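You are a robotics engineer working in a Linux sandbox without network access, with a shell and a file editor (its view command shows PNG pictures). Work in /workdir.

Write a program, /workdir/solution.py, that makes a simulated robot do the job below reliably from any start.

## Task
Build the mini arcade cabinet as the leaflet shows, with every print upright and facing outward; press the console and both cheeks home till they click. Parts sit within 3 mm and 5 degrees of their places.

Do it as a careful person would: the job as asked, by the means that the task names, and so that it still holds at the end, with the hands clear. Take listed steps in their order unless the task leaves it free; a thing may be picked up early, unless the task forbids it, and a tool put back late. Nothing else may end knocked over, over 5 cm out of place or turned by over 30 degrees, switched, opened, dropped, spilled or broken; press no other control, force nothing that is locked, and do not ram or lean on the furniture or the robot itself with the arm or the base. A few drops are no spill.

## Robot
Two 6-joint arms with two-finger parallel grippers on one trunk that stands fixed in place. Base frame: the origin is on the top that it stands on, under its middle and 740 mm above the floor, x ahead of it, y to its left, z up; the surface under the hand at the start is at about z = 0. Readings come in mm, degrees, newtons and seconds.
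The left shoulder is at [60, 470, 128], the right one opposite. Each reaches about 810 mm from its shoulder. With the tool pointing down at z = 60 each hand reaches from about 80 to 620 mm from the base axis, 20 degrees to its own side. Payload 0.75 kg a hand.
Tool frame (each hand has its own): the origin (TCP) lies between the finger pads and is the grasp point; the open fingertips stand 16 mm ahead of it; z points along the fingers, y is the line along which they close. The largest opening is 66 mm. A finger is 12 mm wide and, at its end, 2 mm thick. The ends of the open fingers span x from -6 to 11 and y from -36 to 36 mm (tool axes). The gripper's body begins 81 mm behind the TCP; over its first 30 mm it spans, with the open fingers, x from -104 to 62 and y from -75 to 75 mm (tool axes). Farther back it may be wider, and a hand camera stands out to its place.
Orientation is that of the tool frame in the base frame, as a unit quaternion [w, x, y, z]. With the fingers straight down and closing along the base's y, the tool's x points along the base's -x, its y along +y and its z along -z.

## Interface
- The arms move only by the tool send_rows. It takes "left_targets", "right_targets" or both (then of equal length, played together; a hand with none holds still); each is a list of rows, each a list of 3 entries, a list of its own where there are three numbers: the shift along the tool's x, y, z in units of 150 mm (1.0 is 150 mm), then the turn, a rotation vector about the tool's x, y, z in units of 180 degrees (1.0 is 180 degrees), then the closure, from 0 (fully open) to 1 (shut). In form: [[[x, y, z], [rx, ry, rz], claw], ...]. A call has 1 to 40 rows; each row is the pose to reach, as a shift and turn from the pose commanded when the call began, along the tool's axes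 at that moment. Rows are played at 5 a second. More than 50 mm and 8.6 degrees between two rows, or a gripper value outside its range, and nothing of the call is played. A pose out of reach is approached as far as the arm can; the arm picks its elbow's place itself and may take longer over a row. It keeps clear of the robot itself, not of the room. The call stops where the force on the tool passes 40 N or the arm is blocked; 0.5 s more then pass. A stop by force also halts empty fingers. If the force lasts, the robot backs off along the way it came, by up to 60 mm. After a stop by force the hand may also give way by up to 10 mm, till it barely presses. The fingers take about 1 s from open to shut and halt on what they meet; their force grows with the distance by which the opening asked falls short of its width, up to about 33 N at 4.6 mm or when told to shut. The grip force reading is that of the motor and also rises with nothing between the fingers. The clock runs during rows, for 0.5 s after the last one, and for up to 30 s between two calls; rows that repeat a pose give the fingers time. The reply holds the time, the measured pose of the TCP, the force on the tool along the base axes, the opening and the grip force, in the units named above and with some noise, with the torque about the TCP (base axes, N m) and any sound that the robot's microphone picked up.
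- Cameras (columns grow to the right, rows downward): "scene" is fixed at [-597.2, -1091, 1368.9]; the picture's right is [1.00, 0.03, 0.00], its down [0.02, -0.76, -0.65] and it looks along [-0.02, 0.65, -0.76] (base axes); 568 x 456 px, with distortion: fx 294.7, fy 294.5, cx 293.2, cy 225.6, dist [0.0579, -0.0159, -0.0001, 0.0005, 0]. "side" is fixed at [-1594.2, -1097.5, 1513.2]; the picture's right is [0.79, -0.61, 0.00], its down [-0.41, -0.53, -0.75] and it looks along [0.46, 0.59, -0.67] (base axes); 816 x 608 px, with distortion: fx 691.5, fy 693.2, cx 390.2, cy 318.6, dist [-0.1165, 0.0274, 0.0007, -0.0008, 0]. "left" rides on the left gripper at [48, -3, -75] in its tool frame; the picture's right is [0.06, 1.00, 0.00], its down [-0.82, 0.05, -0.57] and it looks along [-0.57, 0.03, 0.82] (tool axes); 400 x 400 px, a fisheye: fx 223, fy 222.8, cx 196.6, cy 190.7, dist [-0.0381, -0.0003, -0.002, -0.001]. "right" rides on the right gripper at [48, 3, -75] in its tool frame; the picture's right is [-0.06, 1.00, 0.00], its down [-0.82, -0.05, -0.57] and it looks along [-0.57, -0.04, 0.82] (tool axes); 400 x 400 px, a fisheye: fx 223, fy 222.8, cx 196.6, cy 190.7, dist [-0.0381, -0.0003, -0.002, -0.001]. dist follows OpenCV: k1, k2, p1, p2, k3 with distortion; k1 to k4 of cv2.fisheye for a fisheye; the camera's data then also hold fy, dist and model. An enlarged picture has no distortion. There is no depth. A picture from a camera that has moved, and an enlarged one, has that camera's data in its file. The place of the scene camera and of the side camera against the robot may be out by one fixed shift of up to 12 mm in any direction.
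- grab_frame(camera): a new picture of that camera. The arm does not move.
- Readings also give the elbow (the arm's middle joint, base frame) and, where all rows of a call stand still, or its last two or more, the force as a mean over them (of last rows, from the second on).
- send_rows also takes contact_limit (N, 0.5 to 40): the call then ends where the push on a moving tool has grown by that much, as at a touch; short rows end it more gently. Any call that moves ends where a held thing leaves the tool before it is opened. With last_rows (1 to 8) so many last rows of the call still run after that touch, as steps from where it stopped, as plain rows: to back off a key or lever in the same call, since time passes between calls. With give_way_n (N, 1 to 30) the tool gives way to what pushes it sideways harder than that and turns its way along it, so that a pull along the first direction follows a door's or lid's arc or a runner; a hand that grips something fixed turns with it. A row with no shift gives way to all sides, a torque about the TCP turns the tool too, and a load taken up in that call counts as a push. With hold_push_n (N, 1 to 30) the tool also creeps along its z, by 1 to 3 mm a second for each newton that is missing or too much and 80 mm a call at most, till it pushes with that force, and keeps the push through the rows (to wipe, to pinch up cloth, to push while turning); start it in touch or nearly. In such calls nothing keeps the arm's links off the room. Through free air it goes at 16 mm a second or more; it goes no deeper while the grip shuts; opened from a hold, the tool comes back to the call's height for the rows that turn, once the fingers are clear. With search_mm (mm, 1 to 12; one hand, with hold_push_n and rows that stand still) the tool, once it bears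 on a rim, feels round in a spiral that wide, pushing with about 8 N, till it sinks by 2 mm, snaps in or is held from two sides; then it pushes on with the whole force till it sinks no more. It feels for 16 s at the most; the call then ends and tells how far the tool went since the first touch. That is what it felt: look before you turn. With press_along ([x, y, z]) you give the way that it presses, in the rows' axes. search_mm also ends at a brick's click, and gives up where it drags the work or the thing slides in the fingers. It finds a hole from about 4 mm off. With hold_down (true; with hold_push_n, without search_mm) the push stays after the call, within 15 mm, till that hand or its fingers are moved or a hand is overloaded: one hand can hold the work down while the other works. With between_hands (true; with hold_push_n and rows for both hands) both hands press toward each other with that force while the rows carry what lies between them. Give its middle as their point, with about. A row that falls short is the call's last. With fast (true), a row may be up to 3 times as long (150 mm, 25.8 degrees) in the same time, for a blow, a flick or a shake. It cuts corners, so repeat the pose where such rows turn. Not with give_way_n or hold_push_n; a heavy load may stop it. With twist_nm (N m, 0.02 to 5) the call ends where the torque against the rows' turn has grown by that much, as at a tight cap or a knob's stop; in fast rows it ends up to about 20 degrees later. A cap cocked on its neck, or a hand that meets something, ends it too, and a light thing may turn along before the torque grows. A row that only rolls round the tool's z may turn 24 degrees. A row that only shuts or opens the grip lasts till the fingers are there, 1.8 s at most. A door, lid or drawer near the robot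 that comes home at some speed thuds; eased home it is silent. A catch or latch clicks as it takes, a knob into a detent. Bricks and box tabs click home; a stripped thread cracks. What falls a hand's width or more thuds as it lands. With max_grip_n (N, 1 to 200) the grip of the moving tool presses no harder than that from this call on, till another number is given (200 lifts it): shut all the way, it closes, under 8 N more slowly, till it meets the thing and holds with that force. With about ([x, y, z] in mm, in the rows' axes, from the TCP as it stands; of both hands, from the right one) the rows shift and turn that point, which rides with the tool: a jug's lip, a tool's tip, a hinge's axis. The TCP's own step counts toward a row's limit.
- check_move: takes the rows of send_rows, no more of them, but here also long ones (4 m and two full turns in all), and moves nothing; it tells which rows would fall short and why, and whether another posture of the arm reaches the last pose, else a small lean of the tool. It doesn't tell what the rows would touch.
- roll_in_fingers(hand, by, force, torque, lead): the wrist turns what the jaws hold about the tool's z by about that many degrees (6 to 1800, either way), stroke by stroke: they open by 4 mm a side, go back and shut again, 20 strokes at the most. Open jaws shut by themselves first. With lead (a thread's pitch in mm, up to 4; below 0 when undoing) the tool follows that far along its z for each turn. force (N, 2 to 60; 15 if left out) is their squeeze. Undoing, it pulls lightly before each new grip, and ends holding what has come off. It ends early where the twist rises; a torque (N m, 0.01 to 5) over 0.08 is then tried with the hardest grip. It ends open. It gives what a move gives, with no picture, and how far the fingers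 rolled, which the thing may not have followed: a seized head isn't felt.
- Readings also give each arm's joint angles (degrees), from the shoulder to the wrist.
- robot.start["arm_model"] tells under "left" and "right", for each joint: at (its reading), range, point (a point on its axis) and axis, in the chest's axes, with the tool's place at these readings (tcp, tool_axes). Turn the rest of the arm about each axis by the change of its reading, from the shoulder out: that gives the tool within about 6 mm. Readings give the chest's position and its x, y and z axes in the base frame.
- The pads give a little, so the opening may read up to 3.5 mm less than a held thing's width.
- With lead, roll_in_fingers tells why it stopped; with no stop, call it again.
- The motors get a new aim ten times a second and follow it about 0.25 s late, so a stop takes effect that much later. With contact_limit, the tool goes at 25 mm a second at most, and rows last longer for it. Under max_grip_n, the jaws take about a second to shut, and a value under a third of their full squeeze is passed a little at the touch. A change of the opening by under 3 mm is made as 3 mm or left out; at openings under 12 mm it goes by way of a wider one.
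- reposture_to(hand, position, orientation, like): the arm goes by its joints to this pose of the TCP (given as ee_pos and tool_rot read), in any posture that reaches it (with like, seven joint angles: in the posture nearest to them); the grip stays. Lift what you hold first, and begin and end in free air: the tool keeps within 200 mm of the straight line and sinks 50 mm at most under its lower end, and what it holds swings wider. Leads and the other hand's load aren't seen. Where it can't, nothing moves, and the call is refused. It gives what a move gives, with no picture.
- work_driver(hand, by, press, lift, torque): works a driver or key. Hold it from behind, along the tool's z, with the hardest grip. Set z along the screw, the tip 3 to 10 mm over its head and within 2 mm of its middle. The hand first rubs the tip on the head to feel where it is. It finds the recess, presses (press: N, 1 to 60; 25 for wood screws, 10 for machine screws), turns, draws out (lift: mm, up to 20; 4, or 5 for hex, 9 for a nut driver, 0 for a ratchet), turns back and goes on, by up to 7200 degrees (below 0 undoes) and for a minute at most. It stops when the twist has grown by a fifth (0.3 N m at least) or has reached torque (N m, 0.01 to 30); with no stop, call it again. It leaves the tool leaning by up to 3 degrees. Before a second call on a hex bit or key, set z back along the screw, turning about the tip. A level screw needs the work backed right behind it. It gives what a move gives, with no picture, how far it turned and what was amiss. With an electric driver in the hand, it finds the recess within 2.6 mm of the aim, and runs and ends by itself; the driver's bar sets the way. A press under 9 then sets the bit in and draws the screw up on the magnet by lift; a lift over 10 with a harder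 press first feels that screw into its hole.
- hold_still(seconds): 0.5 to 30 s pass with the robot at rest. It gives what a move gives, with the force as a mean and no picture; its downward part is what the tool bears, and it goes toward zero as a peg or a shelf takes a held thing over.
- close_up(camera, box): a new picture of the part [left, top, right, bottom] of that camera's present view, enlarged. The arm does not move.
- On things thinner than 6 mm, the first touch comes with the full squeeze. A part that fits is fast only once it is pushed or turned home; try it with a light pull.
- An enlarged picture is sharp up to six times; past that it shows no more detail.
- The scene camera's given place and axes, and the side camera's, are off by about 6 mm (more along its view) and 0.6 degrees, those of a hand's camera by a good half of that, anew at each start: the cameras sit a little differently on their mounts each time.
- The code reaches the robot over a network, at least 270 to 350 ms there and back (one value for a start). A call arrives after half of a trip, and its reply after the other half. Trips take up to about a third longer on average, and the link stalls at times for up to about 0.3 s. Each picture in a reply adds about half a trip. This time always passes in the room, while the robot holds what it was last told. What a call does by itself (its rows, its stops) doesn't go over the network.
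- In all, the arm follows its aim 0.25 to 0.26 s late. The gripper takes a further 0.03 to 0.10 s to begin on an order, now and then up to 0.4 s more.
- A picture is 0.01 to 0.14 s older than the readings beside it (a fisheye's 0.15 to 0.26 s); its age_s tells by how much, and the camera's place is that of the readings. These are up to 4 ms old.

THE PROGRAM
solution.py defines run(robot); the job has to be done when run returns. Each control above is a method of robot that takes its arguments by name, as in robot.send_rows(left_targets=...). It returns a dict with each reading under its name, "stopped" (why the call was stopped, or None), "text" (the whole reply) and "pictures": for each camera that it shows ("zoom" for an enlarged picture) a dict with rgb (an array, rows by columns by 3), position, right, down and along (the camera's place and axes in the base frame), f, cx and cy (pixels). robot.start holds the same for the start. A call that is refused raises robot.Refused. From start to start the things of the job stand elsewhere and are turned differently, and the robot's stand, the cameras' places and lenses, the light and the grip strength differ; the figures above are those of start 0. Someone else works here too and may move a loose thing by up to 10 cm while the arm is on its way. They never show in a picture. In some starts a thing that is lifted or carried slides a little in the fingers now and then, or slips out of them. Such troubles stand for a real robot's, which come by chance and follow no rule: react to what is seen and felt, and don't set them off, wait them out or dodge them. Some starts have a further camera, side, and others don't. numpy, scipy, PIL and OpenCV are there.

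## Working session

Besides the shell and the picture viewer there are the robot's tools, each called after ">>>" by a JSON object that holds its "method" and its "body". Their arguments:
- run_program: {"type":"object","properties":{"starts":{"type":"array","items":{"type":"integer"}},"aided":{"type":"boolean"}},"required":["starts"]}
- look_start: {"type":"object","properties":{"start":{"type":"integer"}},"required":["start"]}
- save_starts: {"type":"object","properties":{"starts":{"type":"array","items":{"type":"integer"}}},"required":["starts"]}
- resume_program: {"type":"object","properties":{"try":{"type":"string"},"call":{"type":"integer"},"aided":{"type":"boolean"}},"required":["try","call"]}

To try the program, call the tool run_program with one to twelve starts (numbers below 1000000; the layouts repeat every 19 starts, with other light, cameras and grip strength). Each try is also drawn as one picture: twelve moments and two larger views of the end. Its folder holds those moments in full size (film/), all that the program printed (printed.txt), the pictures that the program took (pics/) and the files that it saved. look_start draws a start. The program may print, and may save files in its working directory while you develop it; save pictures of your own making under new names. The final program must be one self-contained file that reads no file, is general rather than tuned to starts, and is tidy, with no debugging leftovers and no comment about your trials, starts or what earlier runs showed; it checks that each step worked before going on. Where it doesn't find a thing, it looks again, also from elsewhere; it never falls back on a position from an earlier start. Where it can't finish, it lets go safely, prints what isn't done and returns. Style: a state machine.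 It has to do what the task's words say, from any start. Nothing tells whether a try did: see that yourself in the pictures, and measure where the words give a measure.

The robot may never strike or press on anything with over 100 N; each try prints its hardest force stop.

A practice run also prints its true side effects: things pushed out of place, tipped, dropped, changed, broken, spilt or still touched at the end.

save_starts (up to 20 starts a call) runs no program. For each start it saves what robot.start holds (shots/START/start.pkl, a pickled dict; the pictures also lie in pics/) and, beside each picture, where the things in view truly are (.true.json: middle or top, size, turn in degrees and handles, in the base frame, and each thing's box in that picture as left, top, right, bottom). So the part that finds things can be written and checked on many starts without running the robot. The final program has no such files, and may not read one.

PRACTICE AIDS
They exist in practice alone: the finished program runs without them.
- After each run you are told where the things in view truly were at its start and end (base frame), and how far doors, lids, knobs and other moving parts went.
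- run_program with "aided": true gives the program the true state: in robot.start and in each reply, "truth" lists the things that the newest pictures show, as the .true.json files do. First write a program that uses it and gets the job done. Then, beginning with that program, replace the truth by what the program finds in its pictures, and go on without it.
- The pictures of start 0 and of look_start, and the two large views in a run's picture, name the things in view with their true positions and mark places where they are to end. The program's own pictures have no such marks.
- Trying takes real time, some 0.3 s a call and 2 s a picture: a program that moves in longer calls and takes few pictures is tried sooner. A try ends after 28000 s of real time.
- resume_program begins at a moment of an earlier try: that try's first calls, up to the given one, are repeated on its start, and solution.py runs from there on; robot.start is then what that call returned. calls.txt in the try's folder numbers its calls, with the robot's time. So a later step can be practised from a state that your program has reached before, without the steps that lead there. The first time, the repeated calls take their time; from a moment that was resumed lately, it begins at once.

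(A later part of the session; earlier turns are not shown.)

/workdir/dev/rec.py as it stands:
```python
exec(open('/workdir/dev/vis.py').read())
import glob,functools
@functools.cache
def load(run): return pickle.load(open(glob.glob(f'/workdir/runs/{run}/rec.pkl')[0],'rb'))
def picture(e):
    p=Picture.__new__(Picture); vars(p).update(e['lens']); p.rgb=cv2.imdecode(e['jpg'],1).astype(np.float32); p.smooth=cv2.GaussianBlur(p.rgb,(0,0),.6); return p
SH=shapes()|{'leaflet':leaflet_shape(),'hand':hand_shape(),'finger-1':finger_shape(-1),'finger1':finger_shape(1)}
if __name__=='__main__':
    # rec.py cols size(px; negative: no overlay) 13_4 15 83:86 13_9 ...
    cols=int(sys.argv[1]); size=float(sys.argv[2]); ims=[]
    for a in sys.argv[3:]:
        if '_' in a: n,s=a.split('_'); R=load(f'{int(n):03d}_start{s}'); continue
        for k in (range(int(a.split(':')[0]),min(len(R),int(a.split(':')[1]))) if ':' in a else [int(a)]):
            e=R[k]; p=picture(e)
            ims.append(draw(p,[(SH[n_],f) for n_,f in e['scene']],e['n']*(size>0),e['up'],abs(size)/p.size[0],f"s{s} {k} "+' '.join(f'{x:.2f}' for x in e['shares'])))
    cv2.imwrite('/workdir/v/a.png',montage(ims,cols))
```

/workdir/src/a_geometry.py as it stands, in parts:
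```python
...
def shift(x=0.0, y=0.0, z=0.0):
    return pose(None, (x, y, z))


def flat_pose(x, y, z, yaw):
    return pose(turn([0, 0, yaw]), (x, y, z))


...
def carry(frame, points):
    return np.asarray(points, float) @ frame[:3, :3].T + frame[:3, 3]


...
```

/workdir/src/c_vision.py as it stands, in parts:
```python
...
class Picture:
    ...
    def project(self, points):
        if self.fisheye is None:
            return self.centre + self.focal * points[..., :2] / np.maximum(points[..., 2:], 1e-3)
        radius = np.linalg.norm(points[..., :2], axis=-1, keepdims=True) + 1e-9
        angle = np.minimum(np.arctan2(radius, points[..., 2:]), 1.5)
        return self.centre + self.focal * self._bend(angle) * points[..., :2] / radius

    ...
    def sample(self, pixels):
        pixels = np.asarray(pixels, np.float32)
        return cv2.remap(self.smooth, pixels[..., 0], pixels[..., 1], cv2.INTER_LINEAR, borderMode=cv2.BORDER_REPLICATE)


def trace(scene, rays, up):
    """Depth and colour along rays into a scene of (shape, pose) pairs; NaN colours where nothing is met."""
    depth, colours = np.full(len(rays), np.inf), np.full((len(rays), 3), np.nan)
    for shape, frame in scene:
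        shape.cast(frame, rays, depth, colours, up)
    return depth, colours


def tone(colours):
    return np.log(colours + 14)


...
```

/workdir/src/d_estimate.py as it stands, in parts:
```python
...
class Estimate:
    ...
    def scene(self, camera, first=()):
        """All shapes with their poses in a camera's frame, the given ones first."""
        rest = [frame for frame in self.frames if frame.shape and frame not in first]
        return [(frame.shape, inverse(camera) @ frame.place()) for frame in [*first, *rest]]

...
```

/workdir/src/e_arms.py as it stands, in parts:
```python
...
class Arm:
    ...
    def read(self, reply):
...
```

```bash
cd /workdir && export OMP_NUM_THREADS=1; cat > dev/calls.py <<'E'
import sys,pickle,numpy as np
np.set_printoptions(suppress=True,precision=1,linewidth=200,floatmode='fixed')
n,s=sys.argv[1].split('_'); C=pickle.load(open(f'/workdir/runs/{int(n):03d}_start{s}/calls.pkl','rb')); arm=sys.argv[2]; t0,t1=map(float,sys.argv[3:5])
for c in C:
    if t0<=c['time']<=t1:
        a=c[arm]; print(c['time'],{k[0]:v for k,v in c['kw'].items()},'p',a['tool'][:3,3],'q',a['q'],'F',a['F'],f"push {a['push']:.1f} w {a['w']} g {a['g']}")
E
python dev/calls.py 13_11 left 362 390; python dev/rec.py 4 -300 13_11 49 50 51 52 13_8 26 27 28 29; grep -v "steer\|option" runs/013_start8/log.txt | awk '/STATE grasp 0/,/STATE recover 1/' | cut -c1-150
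```

```text
363.2 {'l': 2} p [242.2 247.9 127.3] q [-52.2   1.5 109.7   3.7  68.1 -48.8] F [ 2.0 -1.9  6.5] push 5.4 w 9.0 g 33.1
365.7 {'l': 8} p [240.8 248.9 159.5] q [-52.3  -0.8 105.5   3.7  74.4 -48.8] F [-0.2 -0.4 -6.0] push -5.3 w 9.0 g 33.1
374.0 {'l': 34} p [179.9  49.6 200.3] q [-75.2  26.0  64.8   3.0  87.3 -85.1] F [  2.8 -15.1   5.5] push 4.9 w 10.1 g 32.7
376.5 {'l': 5} p [192.3  61.1 192.4] q [-73.8  26.9  65.0   4.3  89.4 -79.8] F [ 3.4  2.7 23.1] push 26.7 w 16.2 g 34.6
380.9 {'r': 14} p [200.6  62.8 182.0] q [-72.9  28.3  65.1   4.9  89.5 -80.1] F [ 7.3 -5.6 21.4] push 23.6 w 18.3 g 33.2
382.7 {'l': 2} p [193.1  62.7 169.5] q [-73.7  29.4  65.9   4.5  89.6 -79.4] F [ 4.8 -8.2 11.6] push 12.9 w 24.8 g 19.9
385.0 {'l': 5} p [184.9  66.2 192.0] q [-74.6  31.9  58.3   4.5  99.9 -77.3] F [ 0.1 -0.3 -0.3] push -0.1 w 20.4 g 0.0
386.9 {'l': 5} p [176.1  68.5 223.2] q [-75.6  34.6  48.8   4.5 111.1 -75.7] F [-2.6 10.6 -5.5] push -2.5 w 20.4 g 0.0
388.7 {'l': 2} p [176.2  67.7 223.3] q [-75.6  34.8  48.4   4.5 111.2 -75.7] F [-0.7  2.9 -0.1] push 0.0 w 65.9 g 0.1
STATE grasp 0 103.8
  pic 19 l plinth:0.12(0.0,0.0)
  pic 20 l plinth:0.01(0.0,0.0)
TROUBLE the plinth is no longer under the hand
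STATE recover 0 114.2
STATE find 0 119.3
  view right 255 45 1.0 27 240 13.9 5.5
  identify plinth [0.05, 0.08]
  pic 21 r plinth:0.08(0.0,0.0)
  recognise plinth [(1.58, 315, 41), (1.45, 315, 41), (1.41, 315, 41), (1.17, 303, 49)]
  identify plinth [0.78, 0.63, 0.79, 0.62, 0.63, 0.77]
  pic 22 r plinth:0.79(1.0,0.4)
  view left 75 45 1.0 27 210 12.9 4.4
  identify plinth [0.8, 0.66]
  pic 23 l plinth:0.80(0.8,180.0)
site [195.0  20.0] -76.0 [15.0 15.0 15.0 15.0 15.0 14.1 14.5 14.4] 20.2
STATE grasp 0 139.9
  way left 0 [10.0 10.0] [-58.5  38.5  67.3   3.4  75.1 -63.7]
  pic 24 l plinth:0.90(0.8,0.6)
  pic 25 l plinth:0.88(1.0,0.2)
   settle [-0.2  0.2 -2.5] [ 0.0  0.1 -0.1] [-0.2 -0.7 -0.4  0.2  0.1 -0.2]
gripped plinth 21.2 30.3 [ 0.4 -0.6 -0.7  0.1  0.3 -0.0]
STATE carry_over 0 154.6
  pic 26 l plinth:0.84(0.4,0.3)
lifted [-0.7 -0.3  0.6 -0.3 -0.0 -0.0]
  pic 27 l plinth:0.86(0.0,0.1)
STATE seat 0 161.9
STATE release 0 178.6
STATE check 0 185.2
  pic 28 l plinth:0.89(0.4,0.4)
STATE find 1 185.2
  way left 1 [10.0 10.0] [-29.0  -0.5  83.6   3.4  97.7   0.4]
  view right 30 33 1.0 27 210 9.8 2.1
  identify battery [0.92, 0.92]
  pic 29 r battery:0.92(4.5,3.3)
STATE grasp 1 194.9
  pic 30 r battery:0.66(1.7,0.6)
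  pic 31 r battery:0.62(0.5,0.5)
   settle [ 0.4 -0.4 -1.3] [-0.1 -0.1  0.4] [-0.0 -0.3 -0.3 -0.0 -0.2  0.0]
gripped battery 15.0 30.2 [-0.4 -0.4 -0.7  0.3 -0.3 -0.7]
STATE carry_over 1 213.3
  pic 32 r battery:0.51(0.4,0.1)
lifted [-0.6  0.1  0.4  0.2  0.3 -0.1]
STATE align 1 221.0
  pic 33 r plinth:0.23(0.0,0.0) battery:0.59(0.3,0.4)
  off [ 0.0 -0.2 48.9 -0.3 -0.0 -0.0] [-0.8  0.1  0.1  0.2  0.7 -0.1]
  view left 45 33 1.2 8 210 40.2 13.8
  way left 0 [10.0 10.0] [-41.7  47.4  59.7 -34.0 103.7  49.9]
  pic 34 l plinth:0.12(0.1,0.0) battery:0.66(1.2,1.5)
  off [-0.6  1.8 21.0 -0.7 -0.2  0.2] [-0.4 -0.1 -0.4 -0.6 -0.1  0.1]
TROUBLE the cabinet is not where it was
STATE recover 1 228.0
```

View /workdir/v/a.png

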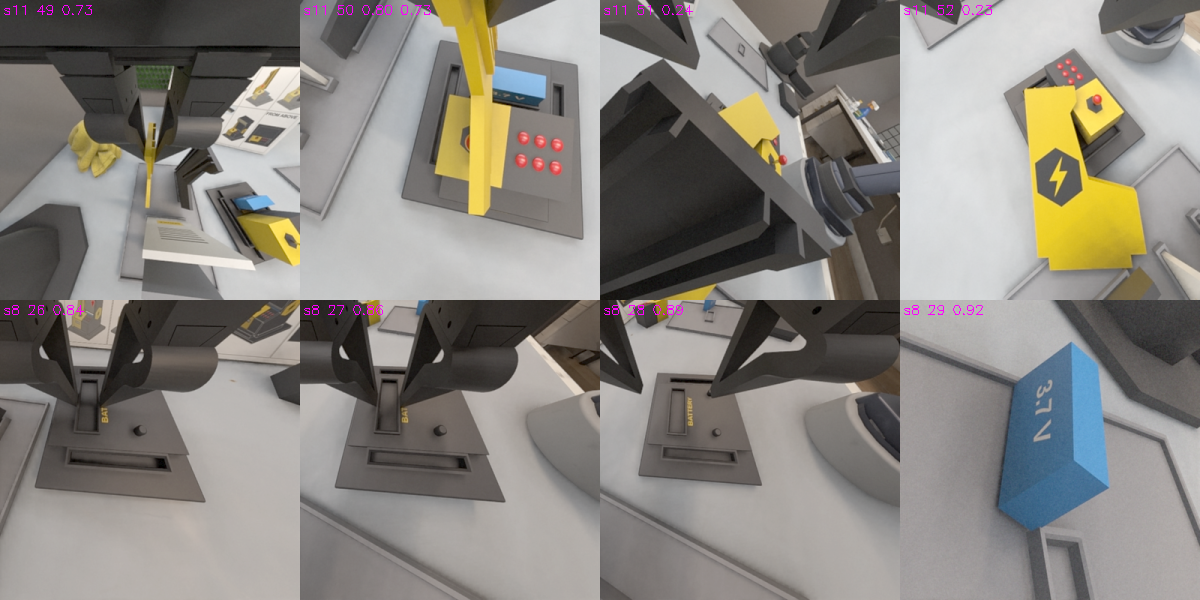

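```bash
cd /workdir && export OMP_NUM_THREADS=1; echo "== 0"; awk '/STATE carry_over 5/,/STATE recover/' runs/013_start0/log.txt | head -70| cut -c1-130 | awk '!/steer/ || ++n%2' ; echo "== 17"; grep "^site" runs/013_start17/log.txt; awk '/STATE find 5/,/STATE recover/' runs/013_start17/log.txt | grep -v steer | cut -c1-150 | tail -22
```

```text
== 0
STATE carry_over 5 549.2
  pic 66 l service:0.58(12.3,8.9)
   surprise service panel [ -2.3 -12.2   1.9  -4.3   7.7   2.0]
lifted [ -0.9 -12.1   2.4  -4.3   7.3   2.0]
  way left 15 [10.0 10.0] [-70.1  23.1  47.2   2.8  86.7  12.0]
STATE align 5 563.3
  pic 67 l yellow:0.86(0.6,0.4) black:0.84(0.7,0.3) service:0.60(22.9,5.7)
   surprise service panel [-24.3  11.7  39.9   2.3  -3.0  -3.1]
  off [-25.3  14.2  89.6   2.0  -2.2  -3.2] [-21.4   0.8  43.4  -2.2   4.6  -0.8]
  view right 315 45 1.0 27 30 32.2 21.9
  pic 68 r yellow:0.41(0.3,1.8) black:0.62(0.6,3.4) service:0.41(18.1,5.2)
   surprise black cheek [-0.0  0.9  0.7  0.5  3.4 -0.7]
  off [-6.9  0.3 34.3 -0.1 -6.5  0.9] [-21.4   0.8  43.4  -2.2   4.6  -0.8]
   settle [  1.2  -5.5 -22.7] [ 6.3  1.4 -0.9] [-0.3  0.9  0.5 -0.1  0.5 -0.3]
   settle [ 0.7 -1.3 -2.0] [ 0.1 -0.1 -0.0] [-0.3  1.2  0.4  0.1  0.3 -0.2]
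  pic 69 r yellow:0.60(9.8,11.5) black:0.06(0.0,0.0) service:0.18(0.0,0.0)
   surprise yellow cheek [-13.1  -8.9  -9.1   6.7   7.4  -5.6]
  off [-15.4  31.8  21.2  -6.9  -7.5   5.5] [-21.4   0.8  43.4  -2.2   4.6  -0.8]
STATE enter 5 573.5
   steer [-12.5  32.3  22.5  -4.7  -5.7   4.8] [-1.7 12.7 13.5] 17.1 1.3
   steer [-10.1  31.8  24.0  -2.3  -3.2   3.2] [-2.4 13.7 14.5] 18.4 0.1
   steer [-2.6 31.3 25.4 -1.3 -2.1  2.1] [-1.8 15.8 16.0] 20.1 0.1
   steer [-0.1 29.5 25.8 -0.7 -1.1  1.1] [-0.8 16.4 15.2] 19.6 0.1
   steer [-1.4 27.2 25.9 -0.3 -1.0  1.1] [ 1.3 12.0 17.9] 20.9 0.1
   steer [-0.6 30.9 25.8 -0.2 -0.9  1.0] [ 3.7 10.0 20.4] 22.8 0.1
   steer [-0.5 30.6 25.8 -0.0 -0.8  1.0] [ 5.7  7.8 22.8] 24.3 0.1
   steer [-1.5 28.5 26.1  0.1 -0.6  1.1] [ 3.5 19.3 16.0] 20.6 0.1
   steer [ 4.3 27.9 25.9  0.7 -0.7  1.0] [10.7 -7.9 34.0] 32.1 0.1
   steer [ 0.9 19.7 25.5  0.3 -0.8  2.2] [ 8.3 -7.3 32.1] 30.8 0.1
   steer [-1.7 19.3 25.6  0.3 -0.8  2.1] [ 5.2 17.8 15.5] 20.5 0.1
  pic 70 r yellow:0.17(0.0,0.0) black:0.09(0.0,0.0) service:0.12(0.0,0.0)
  off [-1.9 19.1 25.7  0.3 -0.6  2.0] [-21.4   0.8  43.4  -2.2   4.6  -0.8]
TROUBLE the service panel stands on the rim of its seat
STATE recover 5 599.9
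== 17
site [195.0   5.0] -76.0 [15.0 15.0 15.0 15.0 13.8 13.7 14.5 14.4] 30.0
  way left 0 [10.0 10.0] [-63.7  -9.6 106.4  -7.4  71.2  28.2]
  pic 64 l service:0.75(2.3,0.6)
  pic 65 l service:0.76(0.8,0.2)
   settle [-0.5  1.9 -3.6] [-0.0 -0.1 -0.1] [ 0.1 -0.5 -0.2  0.0 -0.5  0.2]
gripped service panel 2.9 33.0 [-0.3  0.7 -0.9 -0.0  0.0 -0.2]
STATE carry_over 5 545.9
  pic 66 l service:0.61(5.7,3.8)
   surprise service panel [10.0 -2.1  3.1 -0.5  2.3  0.7]
lifted [ 9.7 -2.0  3.9 -0.4  2.4  0.8]
  way left 4 [10.0 10.0] [-67.3  28.0  38.9  -3.3  97.5  10.0]
STATE align 5 553.2
  pic 67 l yellow:0.81(0.6,0.3) black:0.92(0.7,0.2) service:0.68(23.8,4.5)
   surprise service panel [29.9 -0.4 36.8  1.1 -6.9 -3.9]
  off [26.9  1.3 81.9  1.1 -5.9 -2.8] [37.0 -2.1 33.8  0.7 -3.8 -2.3]
  view right 330 33 1.0 27 120 24.6 11.8
  pic 68 r yellow:0.52(0.6,0.6) black:0.80(0.6,0.3) service:0.19(0.1,0.0)
  off [ 4.9  0.5 31.7  0.3 -2.3 -0.2] [37.0 -2.1 33.8  0.7 -3.8 -2.3]
   settle [ -1.7   4.6 -19.7] [2.2 0.9 0.2] [ 0.1  0.2  0.2  0.0  0.5 -0.1]
   settle [ -2.1   4.4 -19.5] [ 2.6  1.0 -0.0] [0.1 1.5 1.5 0.1 0.8 0.0]
   !! 565.0 ['stopped in row 3 (left hand): the force on the tool passed its limit at 40 N (the readings are from after the stop); the commanded pose 
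TROUBLE the left arm was stopped: stopped in row 3 (left hand): the force on the tool passed its limit at 40 N (the readings are from after the stop);
STATE recover 5 565.0
```

```bash
cd /workdir && export OMP_NUM_THREADS=1; echo "== 13"; grep "^site" runs/013_start13/log.txt; awk '/STATE carry_over 3/,0' runs/013_start13/log.txt | head -100| cut -c1-130 | awk '!/steer|press/ || ++n%2'
```

```text
== 13
site [165.0   5.0] -76.0 [15.0 15.0 15.0 15.0 15.0 13.0 14.5 15.0] 21.8
STATE carry_over 3 359.9
  pic 46 l yellow:0.73(0.7,0.5)
lifted [ 0.6  0.9  0.6  0.2 -0.2  0.3]
  way left 16 [10.0 -2.4] [-75.0  25.9  66.1  -3.6  86.0 -87.8]
STATE align 3 368.7
  pic 47 l plinth:0.89(1.1,0.2) yellow:0.71(0.5,0.2)
  off [ 2.5  3.2 51.4 -0.1  0.1 -0.3] [ 0.2  0.7  0.8  0.1 -0.1  0.2]
  view right 315 33 1.0 27 330 65.7 9.5
  pic 48 r plinth:0.81(1.3,0.3) yellow:0.91(10.5,3.7)
  off [ 4.7  1.4 51.8 -2.8 -1.3  0.7] [-4.4 -4.4  8.5 -3.0  2.4  0.1]
   settle [ -2.5   4.2 -39.8] [ 1.9 -2.4 -0.7] [-1.0  1.8  0.8 -0.3 -0.1 -0.4]
   settle [-28.2  -2.7  -7.1] [ 0.7  1.6 -2.4] [-1.8  1.8  1.3 -1.8 -0.1 -0.4]
   settle [-35.7  -7.7  -0.4] [-0.2  1.7 -3.6] [-1.8  1.7  1.5 -1.8  0.1 -0.1]
   settle [-35.9  -9.0  -0.2] [-0.3  1.6 -3.7] [-1.8  1.8  1.5 -1.8  0.0  0.2]
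   settle [-35.8  -9.3  -0.1] [-0.3  1.6 -3.6] [-1.8  1.8  1.5 -1.8  0.1  0.4]
   settle [-36.0 -10.4   0.8] [-0.4  1.6 -3.7] [-1.8  1.8  1.3 -1.8  0.1  0.5]
   settle [-35.6 -11.0   0.7] [-0.5  1.5 -3.6] [-1.8  1.8  1.2 -1.8 -0.0  0.3]
   settle [-35.5 -11.0   0.6] [-0.5  1.5 -3.5] [-1.8  1.8  1.0 -1.8 -0.0  0.2]
  pic 49 r plinth:0.48(1.3,0.5) yellow:0.05(0.0,0.0)
  off [-1.6 36.9 11.2  1.5  0.3  3.2] [-4.4 -4.3  8.3 -2.9  2.4  0.1]
STATE enter 3 387.2
   steer [-0.2 36.3 11.4  1.3  0.1  2.5] [16.7  9.6 24.5] 23.7 1.3
   steer [ 0.3 35.5 11.8  1.2  0.1  1.6] [14.8 14.9 22.0] 22.2 0.1
   steer [ 0.4 34.6 12.0  1.1 -0.0  1.5] [16.7 11.9 24.8] 24.6 0.1
   steer [ 3.0 33.2 12.3  0.9 -0.3  1.6] [21.1 -0.1 28.2] 27.1 0.1
   !! 397.4 ['stopped in row 1 (left hand): the arm was blocked; the commanded pose is now the measured one']
TROUBLE the left arm was stopped: stopped in row 1 (left hand): the arm was blocked; the commanded pose is now the measured one
STATE recover 3 397.4
STATE align 3 399.1
  pic 50 l plinth:0.85(1.0,0.6) yellow:0.53(3.9,2.6)
  off [-0.6 10.7 11.0 -0.3 -1.5  1.1] [-0.3 -3.9  8.1 -2.4  0.3  1.2]
  view right 300 33 1.0 27 330 57.3 7.0
  pic 51 r plinth:0.86(1.0,0.4) yellow:0.19(0.1,0.0)
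  off [-0.8  2.5 10.5  0.2  0.9  0.0] [-0.3 -3.9  8.1 -2.4  0.3  1.2]
   settle [-2.3 -1.4  1.5] [-0.9 -0.0 -0.0] [-0.2 -0.4  0.0 -0.0  0.1 -0.1]
   settle [-2.6 -0.3  2.2] [-0.5  0.3 -0.1] [-0.3 -0.9  0.4 -0.2 -0.2  0.1]
   settle [-2.6 -0.4  0.5] [-0.4  0.4 -0.0] [-0.5 -1.0  0.6 -0.3 -0.3  0.1]
   settle [-2.5 -0.8  0.1] [-0.2  0.4 -0.0] [-0.6 -1.2  0.7 -0.6 -0.5  0.1]
   settle [-2.6  0.1  0.3] [-0.0  0.4  0.0] [-0.9 -1.1  0.6 -0.6 -0.2  0.1]
   settle [-2.4  0.3  0.5] [0.1 0.4 0.0] [-1.1 -1.0  0.5 -0.6 -0.0  0.1]
   settle [-1.9 -2.2  2.8] [-0.2  0.4  0.0] [-1.4 -1.0  0.1 -0.6  0.1  0.1]
   settle [ 2.5 -1.6 -0.8] [-0.3  0.3  0.5] [-1.1 -0.9  0.1 -0.5 -0.3  0.1]
  pic 52 r plinth:0.81(2.7,2.3) yellow:0.21(0.1,0.0)
   surprise plinth [-1.0 -2.5  0.8 -0.1 -0.2  2.3]
  off [-0.8  2.3 12.6  0.6  0.4 -3.1] [-0.3 -3.9  8.1 -2.4  0.3  1.2]
STATE enter 3 413.8
   steer [ 1.5  1.1 13.3  0.4  0.0 -1.5] [ 2.1 -1.2  0.4] -0.4 1.3
   steer [ 2.2  0.8  9.7  0.5 -0.3 -1.2] [ 4.2 -5.6  3.3] 2.1 1.3
   steer [ 1.2  0.1  6.0  0.4 -0.5 -0.6] [  6.7 -10.0   2.3] 1.6 1.3
   steer [ 0.1 -0.2  3.3  0.4 -0.7 -0.5] [ 5.0 -9.9  2.0] 1.4 1.3
   steer [-0.2 -0.6  2.4  0.4 -0.7 -0.5] [ 5.3 -8.4  1.8] 1.1 1.3
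   steer [ 0.2 -0.1  1.4  0.5 -0.9 -0.6] [ 4.1 -7.0  2.2] 1.6 1.3
   steer [ 0.5 -0.5  0.5  0.4 -1.0 -0.6] [ 2.7 -1.1 -0.9] -0.5 1.3
   steer [ 0.4 -0.4 -0.5  0.4 -1.0 -0.6] [ 3.5 -3.1  2.9] 2.3 1.3
   steer [ 0.4 -0.5 -1.0  0.4 -1.0 -0.7] [3.0 2.3 2.2] 2.4 1.3
   steer [ 0.0 -0.5 -2.4  0.5 -0.9 -0.8] [2.3 0.6 2.8] 2.5 1.3
   steer [-0.3 -0.6 -5.3  0.4 -0.6 -0.8] [1.4 0.7 2.7] 2.3 1.3
  pic 53 r plinth:0.79(0.5,0.1) yellow:0.15(0.0,0.0)
  off [-0.4 -0.2 -5.2  0.3 -0.6 -0.8] [-0.3 -3.9  8.1 -2.4  0.3  1.2]
STATE seat 3 439.5
   steer [-0.8 -0.2  0.9  0.4 -0.3 -0.9] [1.4 2.0 2.6] 2.0 1.5
   steer [ 0.4 -0.3 -1.0  0.4 -0.3 -0.9] [1.5 1.9 2.1] 1.5 1.5
   steer [ 0.9 -0.3 -3.1  0.4 -0.4 -0.9] [ 2.2 -0.6  4.2] 3.5 1.5
   steer [ 0.8 -0.7 -6.4  0.2 -0.5 -0.6] [ 2.3 -1.6  3.6] 3.1 1.3
   press 3 [156.1  51.1  95.8] [-23.4 175.8  -0.3] [ 2.6 -2.0  4.5] [-5.7  1.4  6.6 -7.0 -1.6  1.7]
   press 9 [156.0  51.4  94.1] [-23.8 176.1  -0.1] [ 3.4 -4.6 10.5] [-7.3  5.4  9.9 -5.3 -0.3  1.2]
   press 15 [155.9  51.8  93.9] [-23.8 176.2  -0.1] [ 3.2 -3.2 17.2] [-7.9 11.6 13.1 -5.9  0.5  0.2]
   press 21 [155.9  52.2  93.9] [-24.1 176.2  -0.1] [ 3.7 -5.6 22.9] [-8.0 17.9 16.4 -7.9  1.1  2.4]
   press 27 [154.1  52.3  88.9] [-24.9 176.7   0.8] [ 3.1 -5.6 25.3] [-8.3 17.3 20.0 -4.3  2.0  4.9]
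   press 33 [150.5  53.2  88.0] [-24.9 177.0   1.3] [ 2.3 -2.9 24.2] [-5.3 22.9 22.6 -3.0  0.3  6.9]
TROUBLE the yellow cheek did not click
STATE recover 3 466.8
STATE align 3 470.1
  pic 54 l plinth:0.75(2.6,1.4) yellow:0.33(7.4,2.3)
  off [ -3.1 -17.5  23.1  -0.7  -0.4  -1.5] [-0.2 -3.9  8.2 -2.5  0.3  1.2]
  view right 300 45 1.0 27 30 75.7 25.0
```

```bash
cd /workdir && export OMP_NUM_THREADS=1; for s in 11 13; do grep "^site" runs/013_start$s/log.txt; awk '/STATE find 3/,/STATE grasp 3/' runs/013_start$s/log.txt | grep option | head -4; done; python dev/rec.py 3 400 13_0 66 67 68 13_17 66 67 68
```

```text
site [180.0  10.0] -76.0 [15.0 15.0 15.0 15.0 15.0 12.5 14.5 13.4] 31.8
  option left 0 49.3 15.0 [38.4 55.4 39.4] [-48.3 -48.3 -84.6]
  option left 0 48.4 15.0 [38.4 55.4 39.4] [130.6 130.6  94.5]
  option left 0 48.0 15.0 [38.9 59.5 39.3] [-150.7 -148.4  -78.5]
  option left 0 49.0 15.0 [40.9 64.7 39.3] [ 28.9  31.2 100.6]
site [165.0   5.0] -76.0 [15.0 15.0 15.0 15.0 15.0 13.0 14.5 15.0] 21.8
  option left 0 49.2 15.0 [39.1 56.3 39.8] [-38.6 -38.6 -88.1]
  option left 0 48.2 15.0 [39.0 56.3 29.3] [140.5 140.6  90.9]
```

View /workdir/v/a.png

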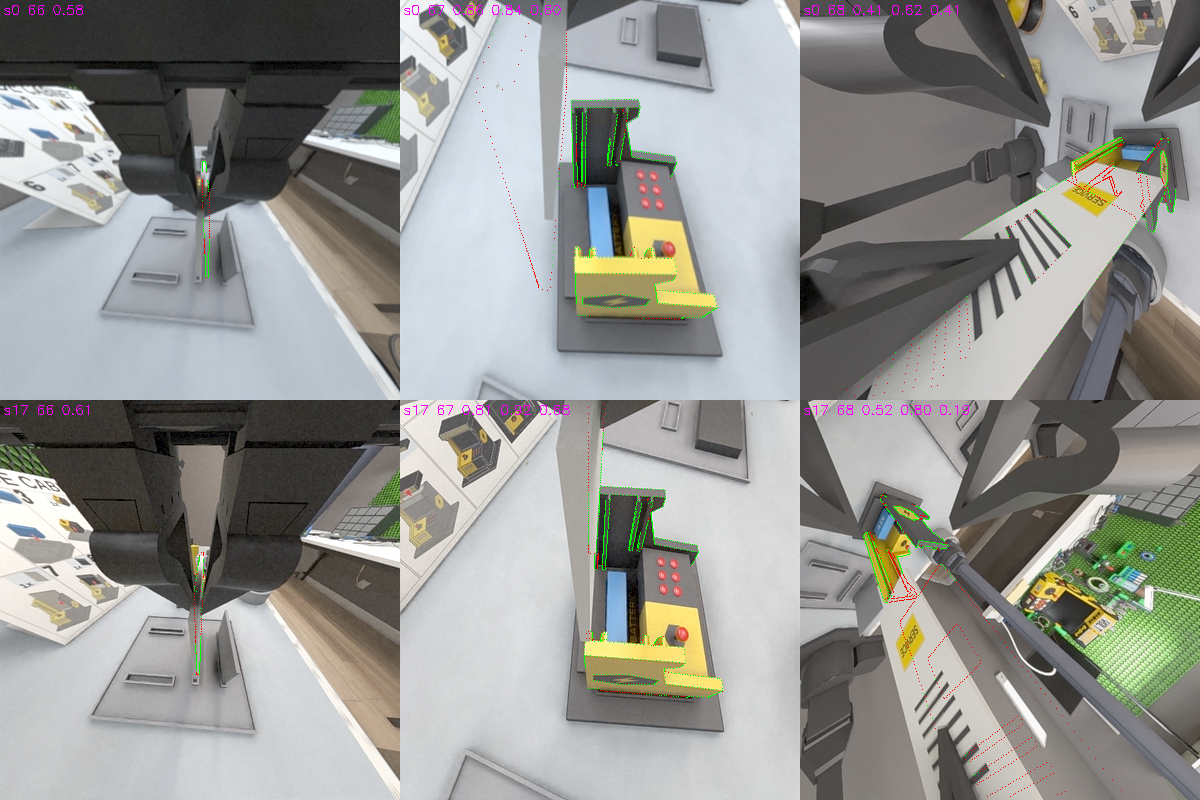

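```bash
cd /workdir && export OMP_NUM_THREADS=1; cat > dev/slips.py <<'E'
import re,sys,glob,numpy as np
for f in sorted(sum([glob.glob(f'/workdir/runs/{int(a):03d}_start*/log.txt') for a in sys.argv[1:]],[])):
    last={}; st=None
    for l in open(f):
        if l.startswith('STATE'): st=l.split()[1]; k=int(l.split()[2])
        if l.startswith('  off') and st in('align','enter'): last[k]=[float(x) for x in re.findall(r'-?\d+\.\d',l)][6:12]
    print(f.split('/')[3][-11:].ljust(12),' | '.join(f'{v[0]:.0f},{v[1]:.0f},{v[2]:.0f} r{max(abs(v[3]),abs(v[4])):.0f}'.ljust(13) for k,v in last.items()))
E
python dev/slips.py 12 13; awk '/STATE find 1/,/STATE recover/' runs/013_start9/log.txt | head -24 | cut -c1-130; python dev/rec.py 3 400 13_9 23:26 13_6 73:76
```

```text
012_start1   2,-0,0 r2    
012_start2   0,-1,0 r1     | -1,0,1 r1     | 1,-0,1 r1     | 1,1,1 r1      | 1,-0,2 r0     | -1,-1,4 r1    | -0,0,1 r0    
012_start3   -1,1,1 r1     | 0,1,1 r1      | -1,0,0 r1     | 1,1,2 r0      | 0,0,3 r0      | 1,-0,-3 r1    | -1,0,0 r0    
012_start7   3,-1,-2 r1    | 0,0,-4 r0     | -1,-3,-3 r1   | 0,-13,-27 r5  | -4,0,-6 r2    | 2,-0,-1 r0    | 0,-0,-6 r2   
013_start0   -0,-0,0 r1    | -0,0,2 r1     | 1,-1,2 r0     | 1,-2,1 r0     | -14,-8,45 r6 
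013_start10  0,1,-1 r1     | 0,0,2 r1      | 1,0,2 r0      | 1,1,2 r1      | -0,-0,2 r1    | 0,-0,1 r0     | -1,0,0 r0    
013_start11  0,-0,-1 r1    | -0,0,1 r0     | 13,-1,-4 r6  
013_start12  2,1,0 r1      | -0,0,-4 r1    | 0,-3,-6 r1    | 2,2,1 r1      | 0,1,-1 r0     | -2,0,0 r2     | 0,0,1 r1     
013_start13  0,1,0 r1      | -1,0,1 r0     | -3,2,10 r2   
013_start14  2,0,1 r1      | -1,0,1 r1     | 1,0,-0 r0     | 1,-0,1 r1     | -0,0,0 r0     | 2,-0,2 r1     | 0,0,-1 r0    
013_start17  0,-0,-0 r0    | 0,0,2 r0      | -1,-1,2 r0    | 1,-1,1 r0     | 63,-2,36 r6  
013_start18  2,1,-0 r1     | 0,0,1 r0      | -0,1,-0 r0    | 1,-1,1 r0     | -1,0,1 r0     | 2,0,2 r1      | -0,-0,-0 r0  
013_start4   0,0,-1 r1     | -0,0,0 r1     | 1,-0,1 r0     | 1,1,2 r1      | 1,1,1 r0      | 2,0,4 r1      | -1,0,-0 r1   
013_start6   0,0,0 r0      | 0,0,0 r1      | 1,1,1 r0      | 1,-1,3 r0     | 0,0,2 r0      | 1,-0,2 r1     | -0,0,-1 r0   
013_start8   -1,-1,-0 r2  
013_start9   3,-0,0 r1     | -0,-0,0 r0    | -1,-1,0 r0    | 2,-13,13 r8   | 0,0,2 r0      | 2,-0,2 r1     | -0,0,0 r0    
STATE find 1 160.3
  way left 1 [10.0 10.0] [-29.4  -0.2  83.5   2.5  97.0   0.9]
  view right 45 33 1.0 27 300 12.6 2.5
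  identify battery [0.8, 0.8]
  pic 23 r battery:0.80(0.5,0.5)
  option right 0 29.2 15.0 [-5.4 10.6 15.7] [150.2 150.2 153.1]
  option right 0 33.1 15.0 [-3.9 10.6 15.7] [-29.0 -28.9 -26.5]
STATE grasp 1 171.7
  pic 24 r battery:0.74(1.4,0.9)
  pic 25 r battery:0.75(1.1,1.9)
   settle [ 0.2 -0.1 -1.8] [-0.4  0.8 -0.1] [ 0.1 -0.3 -0.5 -0.2  0.1  0.4]
   steer [-0.7  0.3 26.4  0.7  0.3  0.0] [ 0.2 -0.8  4.0] 3.2 5.0
   steer [ 0.4 -0.3 21.6  0.7  0.3  0.0] [0.1 0.2 3.8] 3.1 5.0
   steer [-1.1  0.3 17.7  0.9  0.5  0.0] [-2.1 -0.5  7.6] 6.6 5.0
   steer [-2.6 -1.3 13.4  0.9  0.8  0.4] [-2.7  1.5  8.7] 8.1 5.0
   steer [-3.0 -2.0 10.6  0.7  0.6  0.6] [-4.7  2.1 13.7] 12.9 5.0
TROUBLE the fingers met something on their way round the battery
STATE recover 1 185.2
STATE find 1 189.8
  view right 315 33 1.0 27 300 12.4 2.1
  way right 2 [10.0 10.0] [  13.5   17.6  109.7   36.4   88.2 -106.0]
  identify battery [0.82, 0.82]
  pic 26 r battery:0.82(1.0,0.9)
  option right 0 31.1 15.0 [-3.7 10.9 15.8] [-28.8 -28.7 153.1]
```

View /workdir/v/a.png

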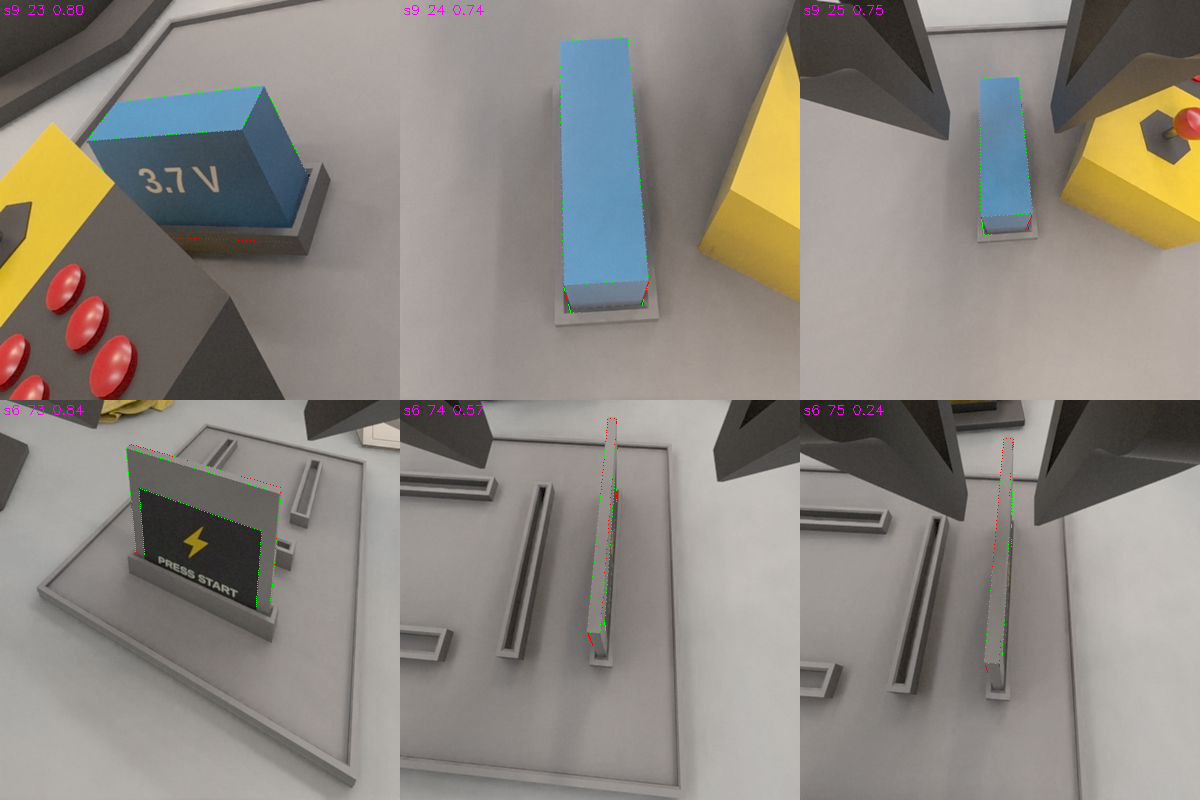

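```bash
cd /workdir && export OMP_NUM_THREADS=1; python dev/calls.py 13_12 right 116 126; echo; python dev/calls.py 13_8 right 210 222; python dev/rec.py 3 400 13_8 30:33; python - <<'E'
import json,glob
for s in (7,8,12,14):
  for f in glob.glob(f'/workdir/shots/{s}/pics/*scene*.true.json'):
    for t in json.load(open(f))['things']:
        if t['name'] in('battery pack','cabinet parts tray'): print(s,{k:v for k,v in t.items() if k!='box'})
E
```

```text
117.3 {'r': 2} p [217.0 -49.9  36.6] q [69.2 36.6 80.8  0.1 64.2 92.0] F [-1.5 -3.0  3.3] push 3.3 w 21.4 g 32.7
119.2 {'r': 5} p [215.0 -54.8  43.3] q [69.2 36.5 79.5  0.2 67.8 92.1] F [ 0.6  3.6 -9.6] push -9.0 w 21.4 g 32.5
122.5 {'r': 32} p [220.1 -34.8  64.4] q [69.5 36.4 75.3  0.0 68.8 66.8] F [2.3 5.4 1.6] push 1.9 w 0.0 g 25.5
124.5 {'r': 2} p [220.2 -34.8  64.3] q [69.4 36.4 75.3  0.2 68.8 66.6] F [1.3 1.9 1.0] push 0.8 w 32.0 g 0.0

210.7 {'r': 1} p [ 210.7 -316.9   38.3] q [ 45.2  -2.4 132.7   2.1  48.2 -21.2] F [0.5 1.3 3.7] push 3.2 w 34.0 g 0.2
211.7 {'r': 1} p [ 211.2 -316.3   36.6] q [ 45.2  -2.0 132.7   2.1  47.8 -21.2] F [0.6 0.2 2.2] push 1.7 w 34.0 g 0.0
213.3 {'r': 2} p [ 210.4 -316.8   35.5] q [ 45.3  -1.8 132.9   2.0  47.7 -20.3] F [-2.0 -2.9  2.4] push 2.1 w 15.0 g 30.2
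215.6 {'r': 7} p [ 210.2 -318.0   68.8] q [ 45.2  -7.0 129.5   1.8  56.3 -20.2] F [ 0.7  0.5 -7.0] push -6.1 w 15.0 g 30.1
221.0 {'r': 20} p [217.1  28.4 105.8] q [ 72.4  47.9  46.9   1.6  84.7 -28.1] F [ -2.4 -11.1  -2.7] push -2.8 w 15.0 g 29.5
7 {'name': 'battery pack', 'centre': [240.0, -301.0, 22.0], 'size': [52.0, 16.0, 34.0], 'yaw': -38.0, 'tilt': 0, 'foot_top_z': [5.0, 39.0]}
7 {'name': 'cabinet parts tray', 'centre': [185.0, -267.0, 6.0], 'size': [170.0, 220.0, 11.0], 'yaw': -98.0, 'tilt': 0, 'foot_top_z': [0.0, 11.0]}
8 {'name': 'battery pack', 'centre': [213.0, -316.0, 23.0], 'size': [52.0, 16.0, 34.0], 'yaw': -111.0, 'tilt': 1, 'foot_top_z': [6.0, 40.0]}
8 {'name': 'cabinet parts tray', 'centre': [200.0, -260.0, 6.0], 'size': [170.0, 220.0, 11.0], 'yaw': -90.0, 'tilt': 0, 'foot_top_z': [0.0, 11.0]}
12 {'name': 'battery pack', 'centre': [148.0, -314.0, 22.0], 'size': [52.0, 16.0, 34.0], 'yaw': -102.0, 'tilt': 0, 'foot_top_z': [5.0, 39.0]}
12 {'name': 'cabinet parts tray', 'centre': [200.0, -260.0, 6.0], 'size': [170.0, 220.0, 11.0], 'yaw': -90.0, 'tilt': 0, 'foot_top_z': [0.0, 11.0]}
14 {'name': 'battery pack', 'centre': [233.0, -231.0, 22.0], 'size': [52.0, 16.0, 34.0], 'yaw': 21.0, 'tilt': 0, 'foot_top_z': [5.0, 39.0]}
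14 {'name': 'cabinet parts tray', 'centre': [225.0, -276.0, 6.0], 'size': [170.0, 220.0, 11.0], 'yaw': -98.0, 'tilt': 0, 'foot_top_z': [0.0, 11.0]}
```

View /workdir/v/a.png

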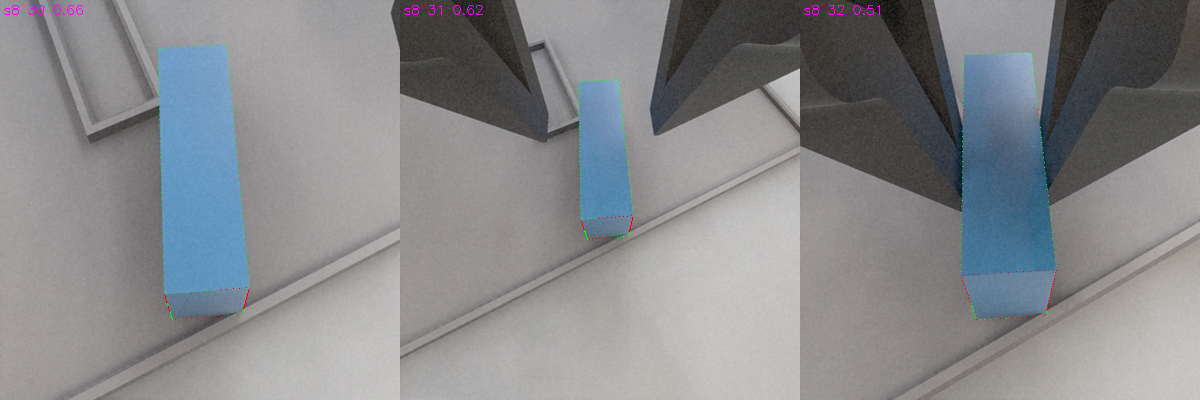

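```bash
cd /workdir && export OMP_NUM_THREADS=1
cat > /tmp/ce.py <<'E'
exec(open('/workdir/dev/rec.py').read().split("if __name__")[0])
def colour_error(picture, scene, index, up):
    shape, frame = scene[index]
    pixels = np.clip(picture.project(carry(frame, shape.corners)), 0, picture.size - 1)
    pixels = np.stack(np.meshgrid(*np.linspace(pixels.min(0), pixels.max(0), 48).T), -1).reshape(-1, 2)
    rays = picture.rays(pixels)
    depth, colours = trace(scene, rays, up)
    own = np.isfinite(depth) & (trace([scene[index]], rays, up)[0] == depth)
    if own.sum() < 20: return np.nan, np.nan
    errors = tone(picture.sample(pixels[own][None])[0]) - tone(colours[own])
    off=np.median(errors)
    errors -= np.clip(off, -0.3, 0.3)
    return np.clip(abs(errors).max(1) - 0.35, 0, 0.5).mean()*2, off
import collections
D=collections.defaultdict(list)
for run in ['013_start%d'%s for s in (6,10,18)]+['012_start%d'%s for s in (2,3,7)]:
    for k,e in enumerate(load(run)):
        p=picture(e); scene=[(SH[n],f) for n,f in e['scene']]
        for i in range(e['n']):
            if e['shares'][i]<.55: continue
            a,off=colour_error(p,scene,i,e['up']); sh,f=scene[i]; s2=list(scene); s2[i]=(sh,f@shift(*sh.middle)@flat_pose(0,0,0,180)@shift(*-sh.middle))
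            b,_=colour_error(p,s2,i,e['up']); D[e['scene'][i][0]].append((a,b,off,run[-7:],k))
for n,v in D.items():
    a=np.array([x[:3] for x in v]); print(n.ljust(9),len(v),'err',np.nanpercentile(a[:,0],[10,50,90,100]),'flip-right',np.nanpercentile(a[:,1]-a[:,0],[0,10,50,90]),'off',np.nanpercentile(a[:,2],[5,50,95]),v[np.nanargmax(a[:,0])][3:])
for s,k in ((4,83),(9,92),(12,87),(14,85),(6,86),(10,83)):
    e=load('013_start%d'%s)[k]; p=picture(e); scene=[(SH[n],f) for n,f in e['scene']]; sh,f=scene[0]
    print(s,colour_error(p,scene,0,e['up']),colour_error(p,[(sh,f@shift(*sh.middle)@flat_pose(0,0,0,180)@shift(*-sh.middle))]+scene[1:],0,e['up']))
E
python /tmp/ce.py; grep -h -A1 "heard: snap" runs/01[23]_start*/log.txt | grep press | awk '{print $2}' | sort -n | uniq -c | tr '\n' ' '; grep -h "^gripped plinth" runs/01[23]_start*/log.txt | awk '{print $4}' | sort -n | tr '\n' ' '
```

```text
plinth    248 err [0.02 0.09 0.2  0.28] flip-right [-0.02  0.    0.03  0.05] off [-0.54 -0.24  0.07] ('start10', 39)
yellow    168 err [0.12 0.19 0.36 0.54] flip-right [-0.    0.29  0.49  0.68] off [-0.48 -0.19  0.1 ] ('start18', 52)
black     172 err [0.02 0.08 0.24 0.48] flip-right [-0.15 -0.01  0.26  0.6 ] off [-0.52 -0.08  0.17] ('start10', 82)
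service   63 err [0.02 0.08 0.3  0.69] flip-right [-0.12 -0.01  0.03  0.11] off [-0.86 -0.39  0.12] ('_start2', 74)
screen    64 err [0.03 0.07 0.34 0.59] flip-right [-0.12 -0.08  0.23  0.48] off [-0.78 -0.28 -0.11] ('start10', 76)
finger-1  12 err [0.03 0.09 0.12 0.12] flip-right [0.   0.01 0.05 0.09] off [-0.47 -0.17  0.13] ('_start2', 2)
finger1   12 err [0.05 0.08 0.18 0.19] flip-right [-0.04 -0.04  0.02  0.07] off [-0.34 -0.13  0.05] ('_start7', 2)
leaflet   6 err [0.17 0.19 0.22 0.24] flip-right [-0.02 -0.01  0.02  0.04] off [-0.37 -0.3  -0.28] ('start10', 6)
battery   74 err [0.04 0.12 0.45 0.66] flip-right [0. 0. 0. 0.] off [-0.89 -0.37  0.  ] ('_start2', 27)
console   73 err [0.07 0.12 0.3  0.42] flip-right [0.49 0.57 0.79 0.85] off [-0.6  -0.32 -0.04] ('start18', 43)
roof      65 err [0.   0.01 0.09 0.23] flip-right [-0.   -0.    0.02  0.43] off [-0.47 -0.16  0.04] ('start18', 92)
tray      7 err [0.03 0.04 0.06 0.07] flip-right [-0. -0.  0.  0.] off [-0.26 -0.19  0.04] ('_start2', 16)
rack      2 err [0.06 0.07 0.08 0.08] flip-right [0.01 0.01 0.02 0.04] off [-0.39 -0.37 -0.36] ('_start2', 1)
4 (np.float64(0.28858574166974327), np.float64(-0.07733878285897555)) (np.float64(0.1719330807093138), np.float64(-0.19483935344481673))
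9 (np.float64(0.3210720992029901), np.float64(0.09933621839117546)) (np.float64(0.3046841094216519), np.float64(-0.132446206487282))
12 (np.float64(0.3286702098254561), np.float64(0.05609436005032009)) (np.float64(0.2266945482898177), np.float64(-0.12552942752472962))
14 (np.float64(0.34899963554934743), np.float64(-0.04925762999927552)) (np.float64(0.19485585120776636), np.float64(-0.1863377301501279))
6 (np.float64(0.009217100206800735), np.float64(-0.25329243456368244)) (np.float64(0.387002442319519), np.float64(-0.2549115332362817))
10 (np.float64(0.015547164548224865), np.float64(-0.32925957526881966)) (np.float64(0.3911514663730822), np.float64(-0.3403159858542715))
      5 6       8 9       8 12       9 15       8 18 28.3 29.7 30.3 31.1 32.2 32.4 32.7 32.7 32.9 32.9 32.9 33.0 33.0 33.0 33.1 33.1 33.2 
```

```bash
cd /workdir && export OMP_NUM_THREADS=1; python - <<'E'
s=open('/tmp/ce.py').read()
a=s.index('    errors = tone'); b=s.index('import collections')
s=s[:a]+'''    seen, expected = (tones - tones.mean(0) for tones in (tone(picture.sample(pixels[own][None])[0]), tone(colours[own])))
    return -(seen * expected).mean() / np.sqrt((seen.var() + 0.01) * (expected.var() + 0.01)), 0
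'''+s[b:]
open('/tmp/ce2.py','w').write(s)
E
python /tmp/ce2.py | sed 's/np.float64//g'
```

```text
plinth    248 err [-0.66 -0.46 -0.31 -0.14] flip-right [-0.03  0.    0.15  0.24] off [0. 0. 0.] ('_start7', 74)
yellow    168 err [-0.71 -0.54 -0.    0.61] flip-right [-0.62 -0.06  0.52  0.77] off [0. 0. 0.] ('start10', 89)
black     172 err [-0.83 -0.64 -0.    0.14] flip-right [-0.61  0.09  0.77  0.88] off [0. 0. 0.] ('start18', 95)
service   63 err [-0.89 -0.77 -0.    0.54] flip-right [-0.13 -0.04  0.15  0.89] off [0. 0. 0.] ('_start6', 66)
screen    64 err [-0.86 -0.77 -0.    0.22] flip-right [-0.07 -0.    0.19  0.78] off [0. 0. 0.] ('_start3', 76)
finger-1  12 err [0.01 0.14 0.25 0.26] flip-right [-0.24 -0.23 -0.15 -0.03] off [0. 0. 0.] ('_start3', 8)
finger1   12 err [0.07 0.15 0.19 0.19] flip-right [-0.27 -0.23 -0.12 -0.05] off [0. 0. 0.] ('_start6', 2)
leaflet   6 err [-0. -0. -0. -0.] flip-right [-0.1  -0.09 -0.06  0.01] off [0. 0. 0.] ('_start7', 6)
battery   74 err [-0.72 -0.21  0.44  0.5 ] flip-right [-0.  0.  0.  0.] off [0. 0. 0.] ('_start7', 28)
console   73 err [-0.88 -0.78 -0.55 -0.49] flip-right [0.66 0.77 1.07 1.41] off [0. 0. 0.] ('_start7', 42)
roof      65 err [-0.77 -0.28  0.    0.21] flip-right [-0.   -0.    0.33  1.18] off [0. 0. 0.] ('_start2', 95)
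tray      7 err [-0.17 -0.01  0.03  0.03] flip-right [-0.01 -0.    0.    0.02] off [0. 0. 0.] ('_start6', 16)
rack      2 err [-0.25 -0.19 -0.12 -0.1 ] flip-right [0.07 0.09 0.16 0.23] off [0. 0. 0.] ('_start2', 1)
4 ((-0.08341994867150883), 0) ((-0.4927595330319294), 0)
9 ((-0.19992024602562075), 0) ((-0.21924019088173236), 0)
12 ((0.07582963461086904), 0) ((-0.3979951364268404), 0)
14 ((0.057834671229308104), 0) ((-0.5676423576588617), 0)
6 ((-0.8515924969311433), 0) ((0.437782293611129), 0)
10 ((-0.8461107667866736), 0) ((0.4390294597839405), 0)
```

```bash
cd /workdir && export OMP_NUM_THREADS=1; python dev/rec.py 4 -300 13_9 15 92 13_12 15 87; for s in 4 9 12 14 6; do awk '/STATE find 7/,/STATE grasp 7/' runs/013_start$s/log.txt | grep view | head -1; done
```

```text
  view right 345 22 1.0 27 300 17.0 3.8
  view right 345 22 1.0 27 300 22.0 7.4
  view right 330 22 1.0 27 300 19.7 4.9
  view right 315 22 1.0 27 300 21.4 6.0
  view right 330 22 1.0 27 300 14.5 2.1
```

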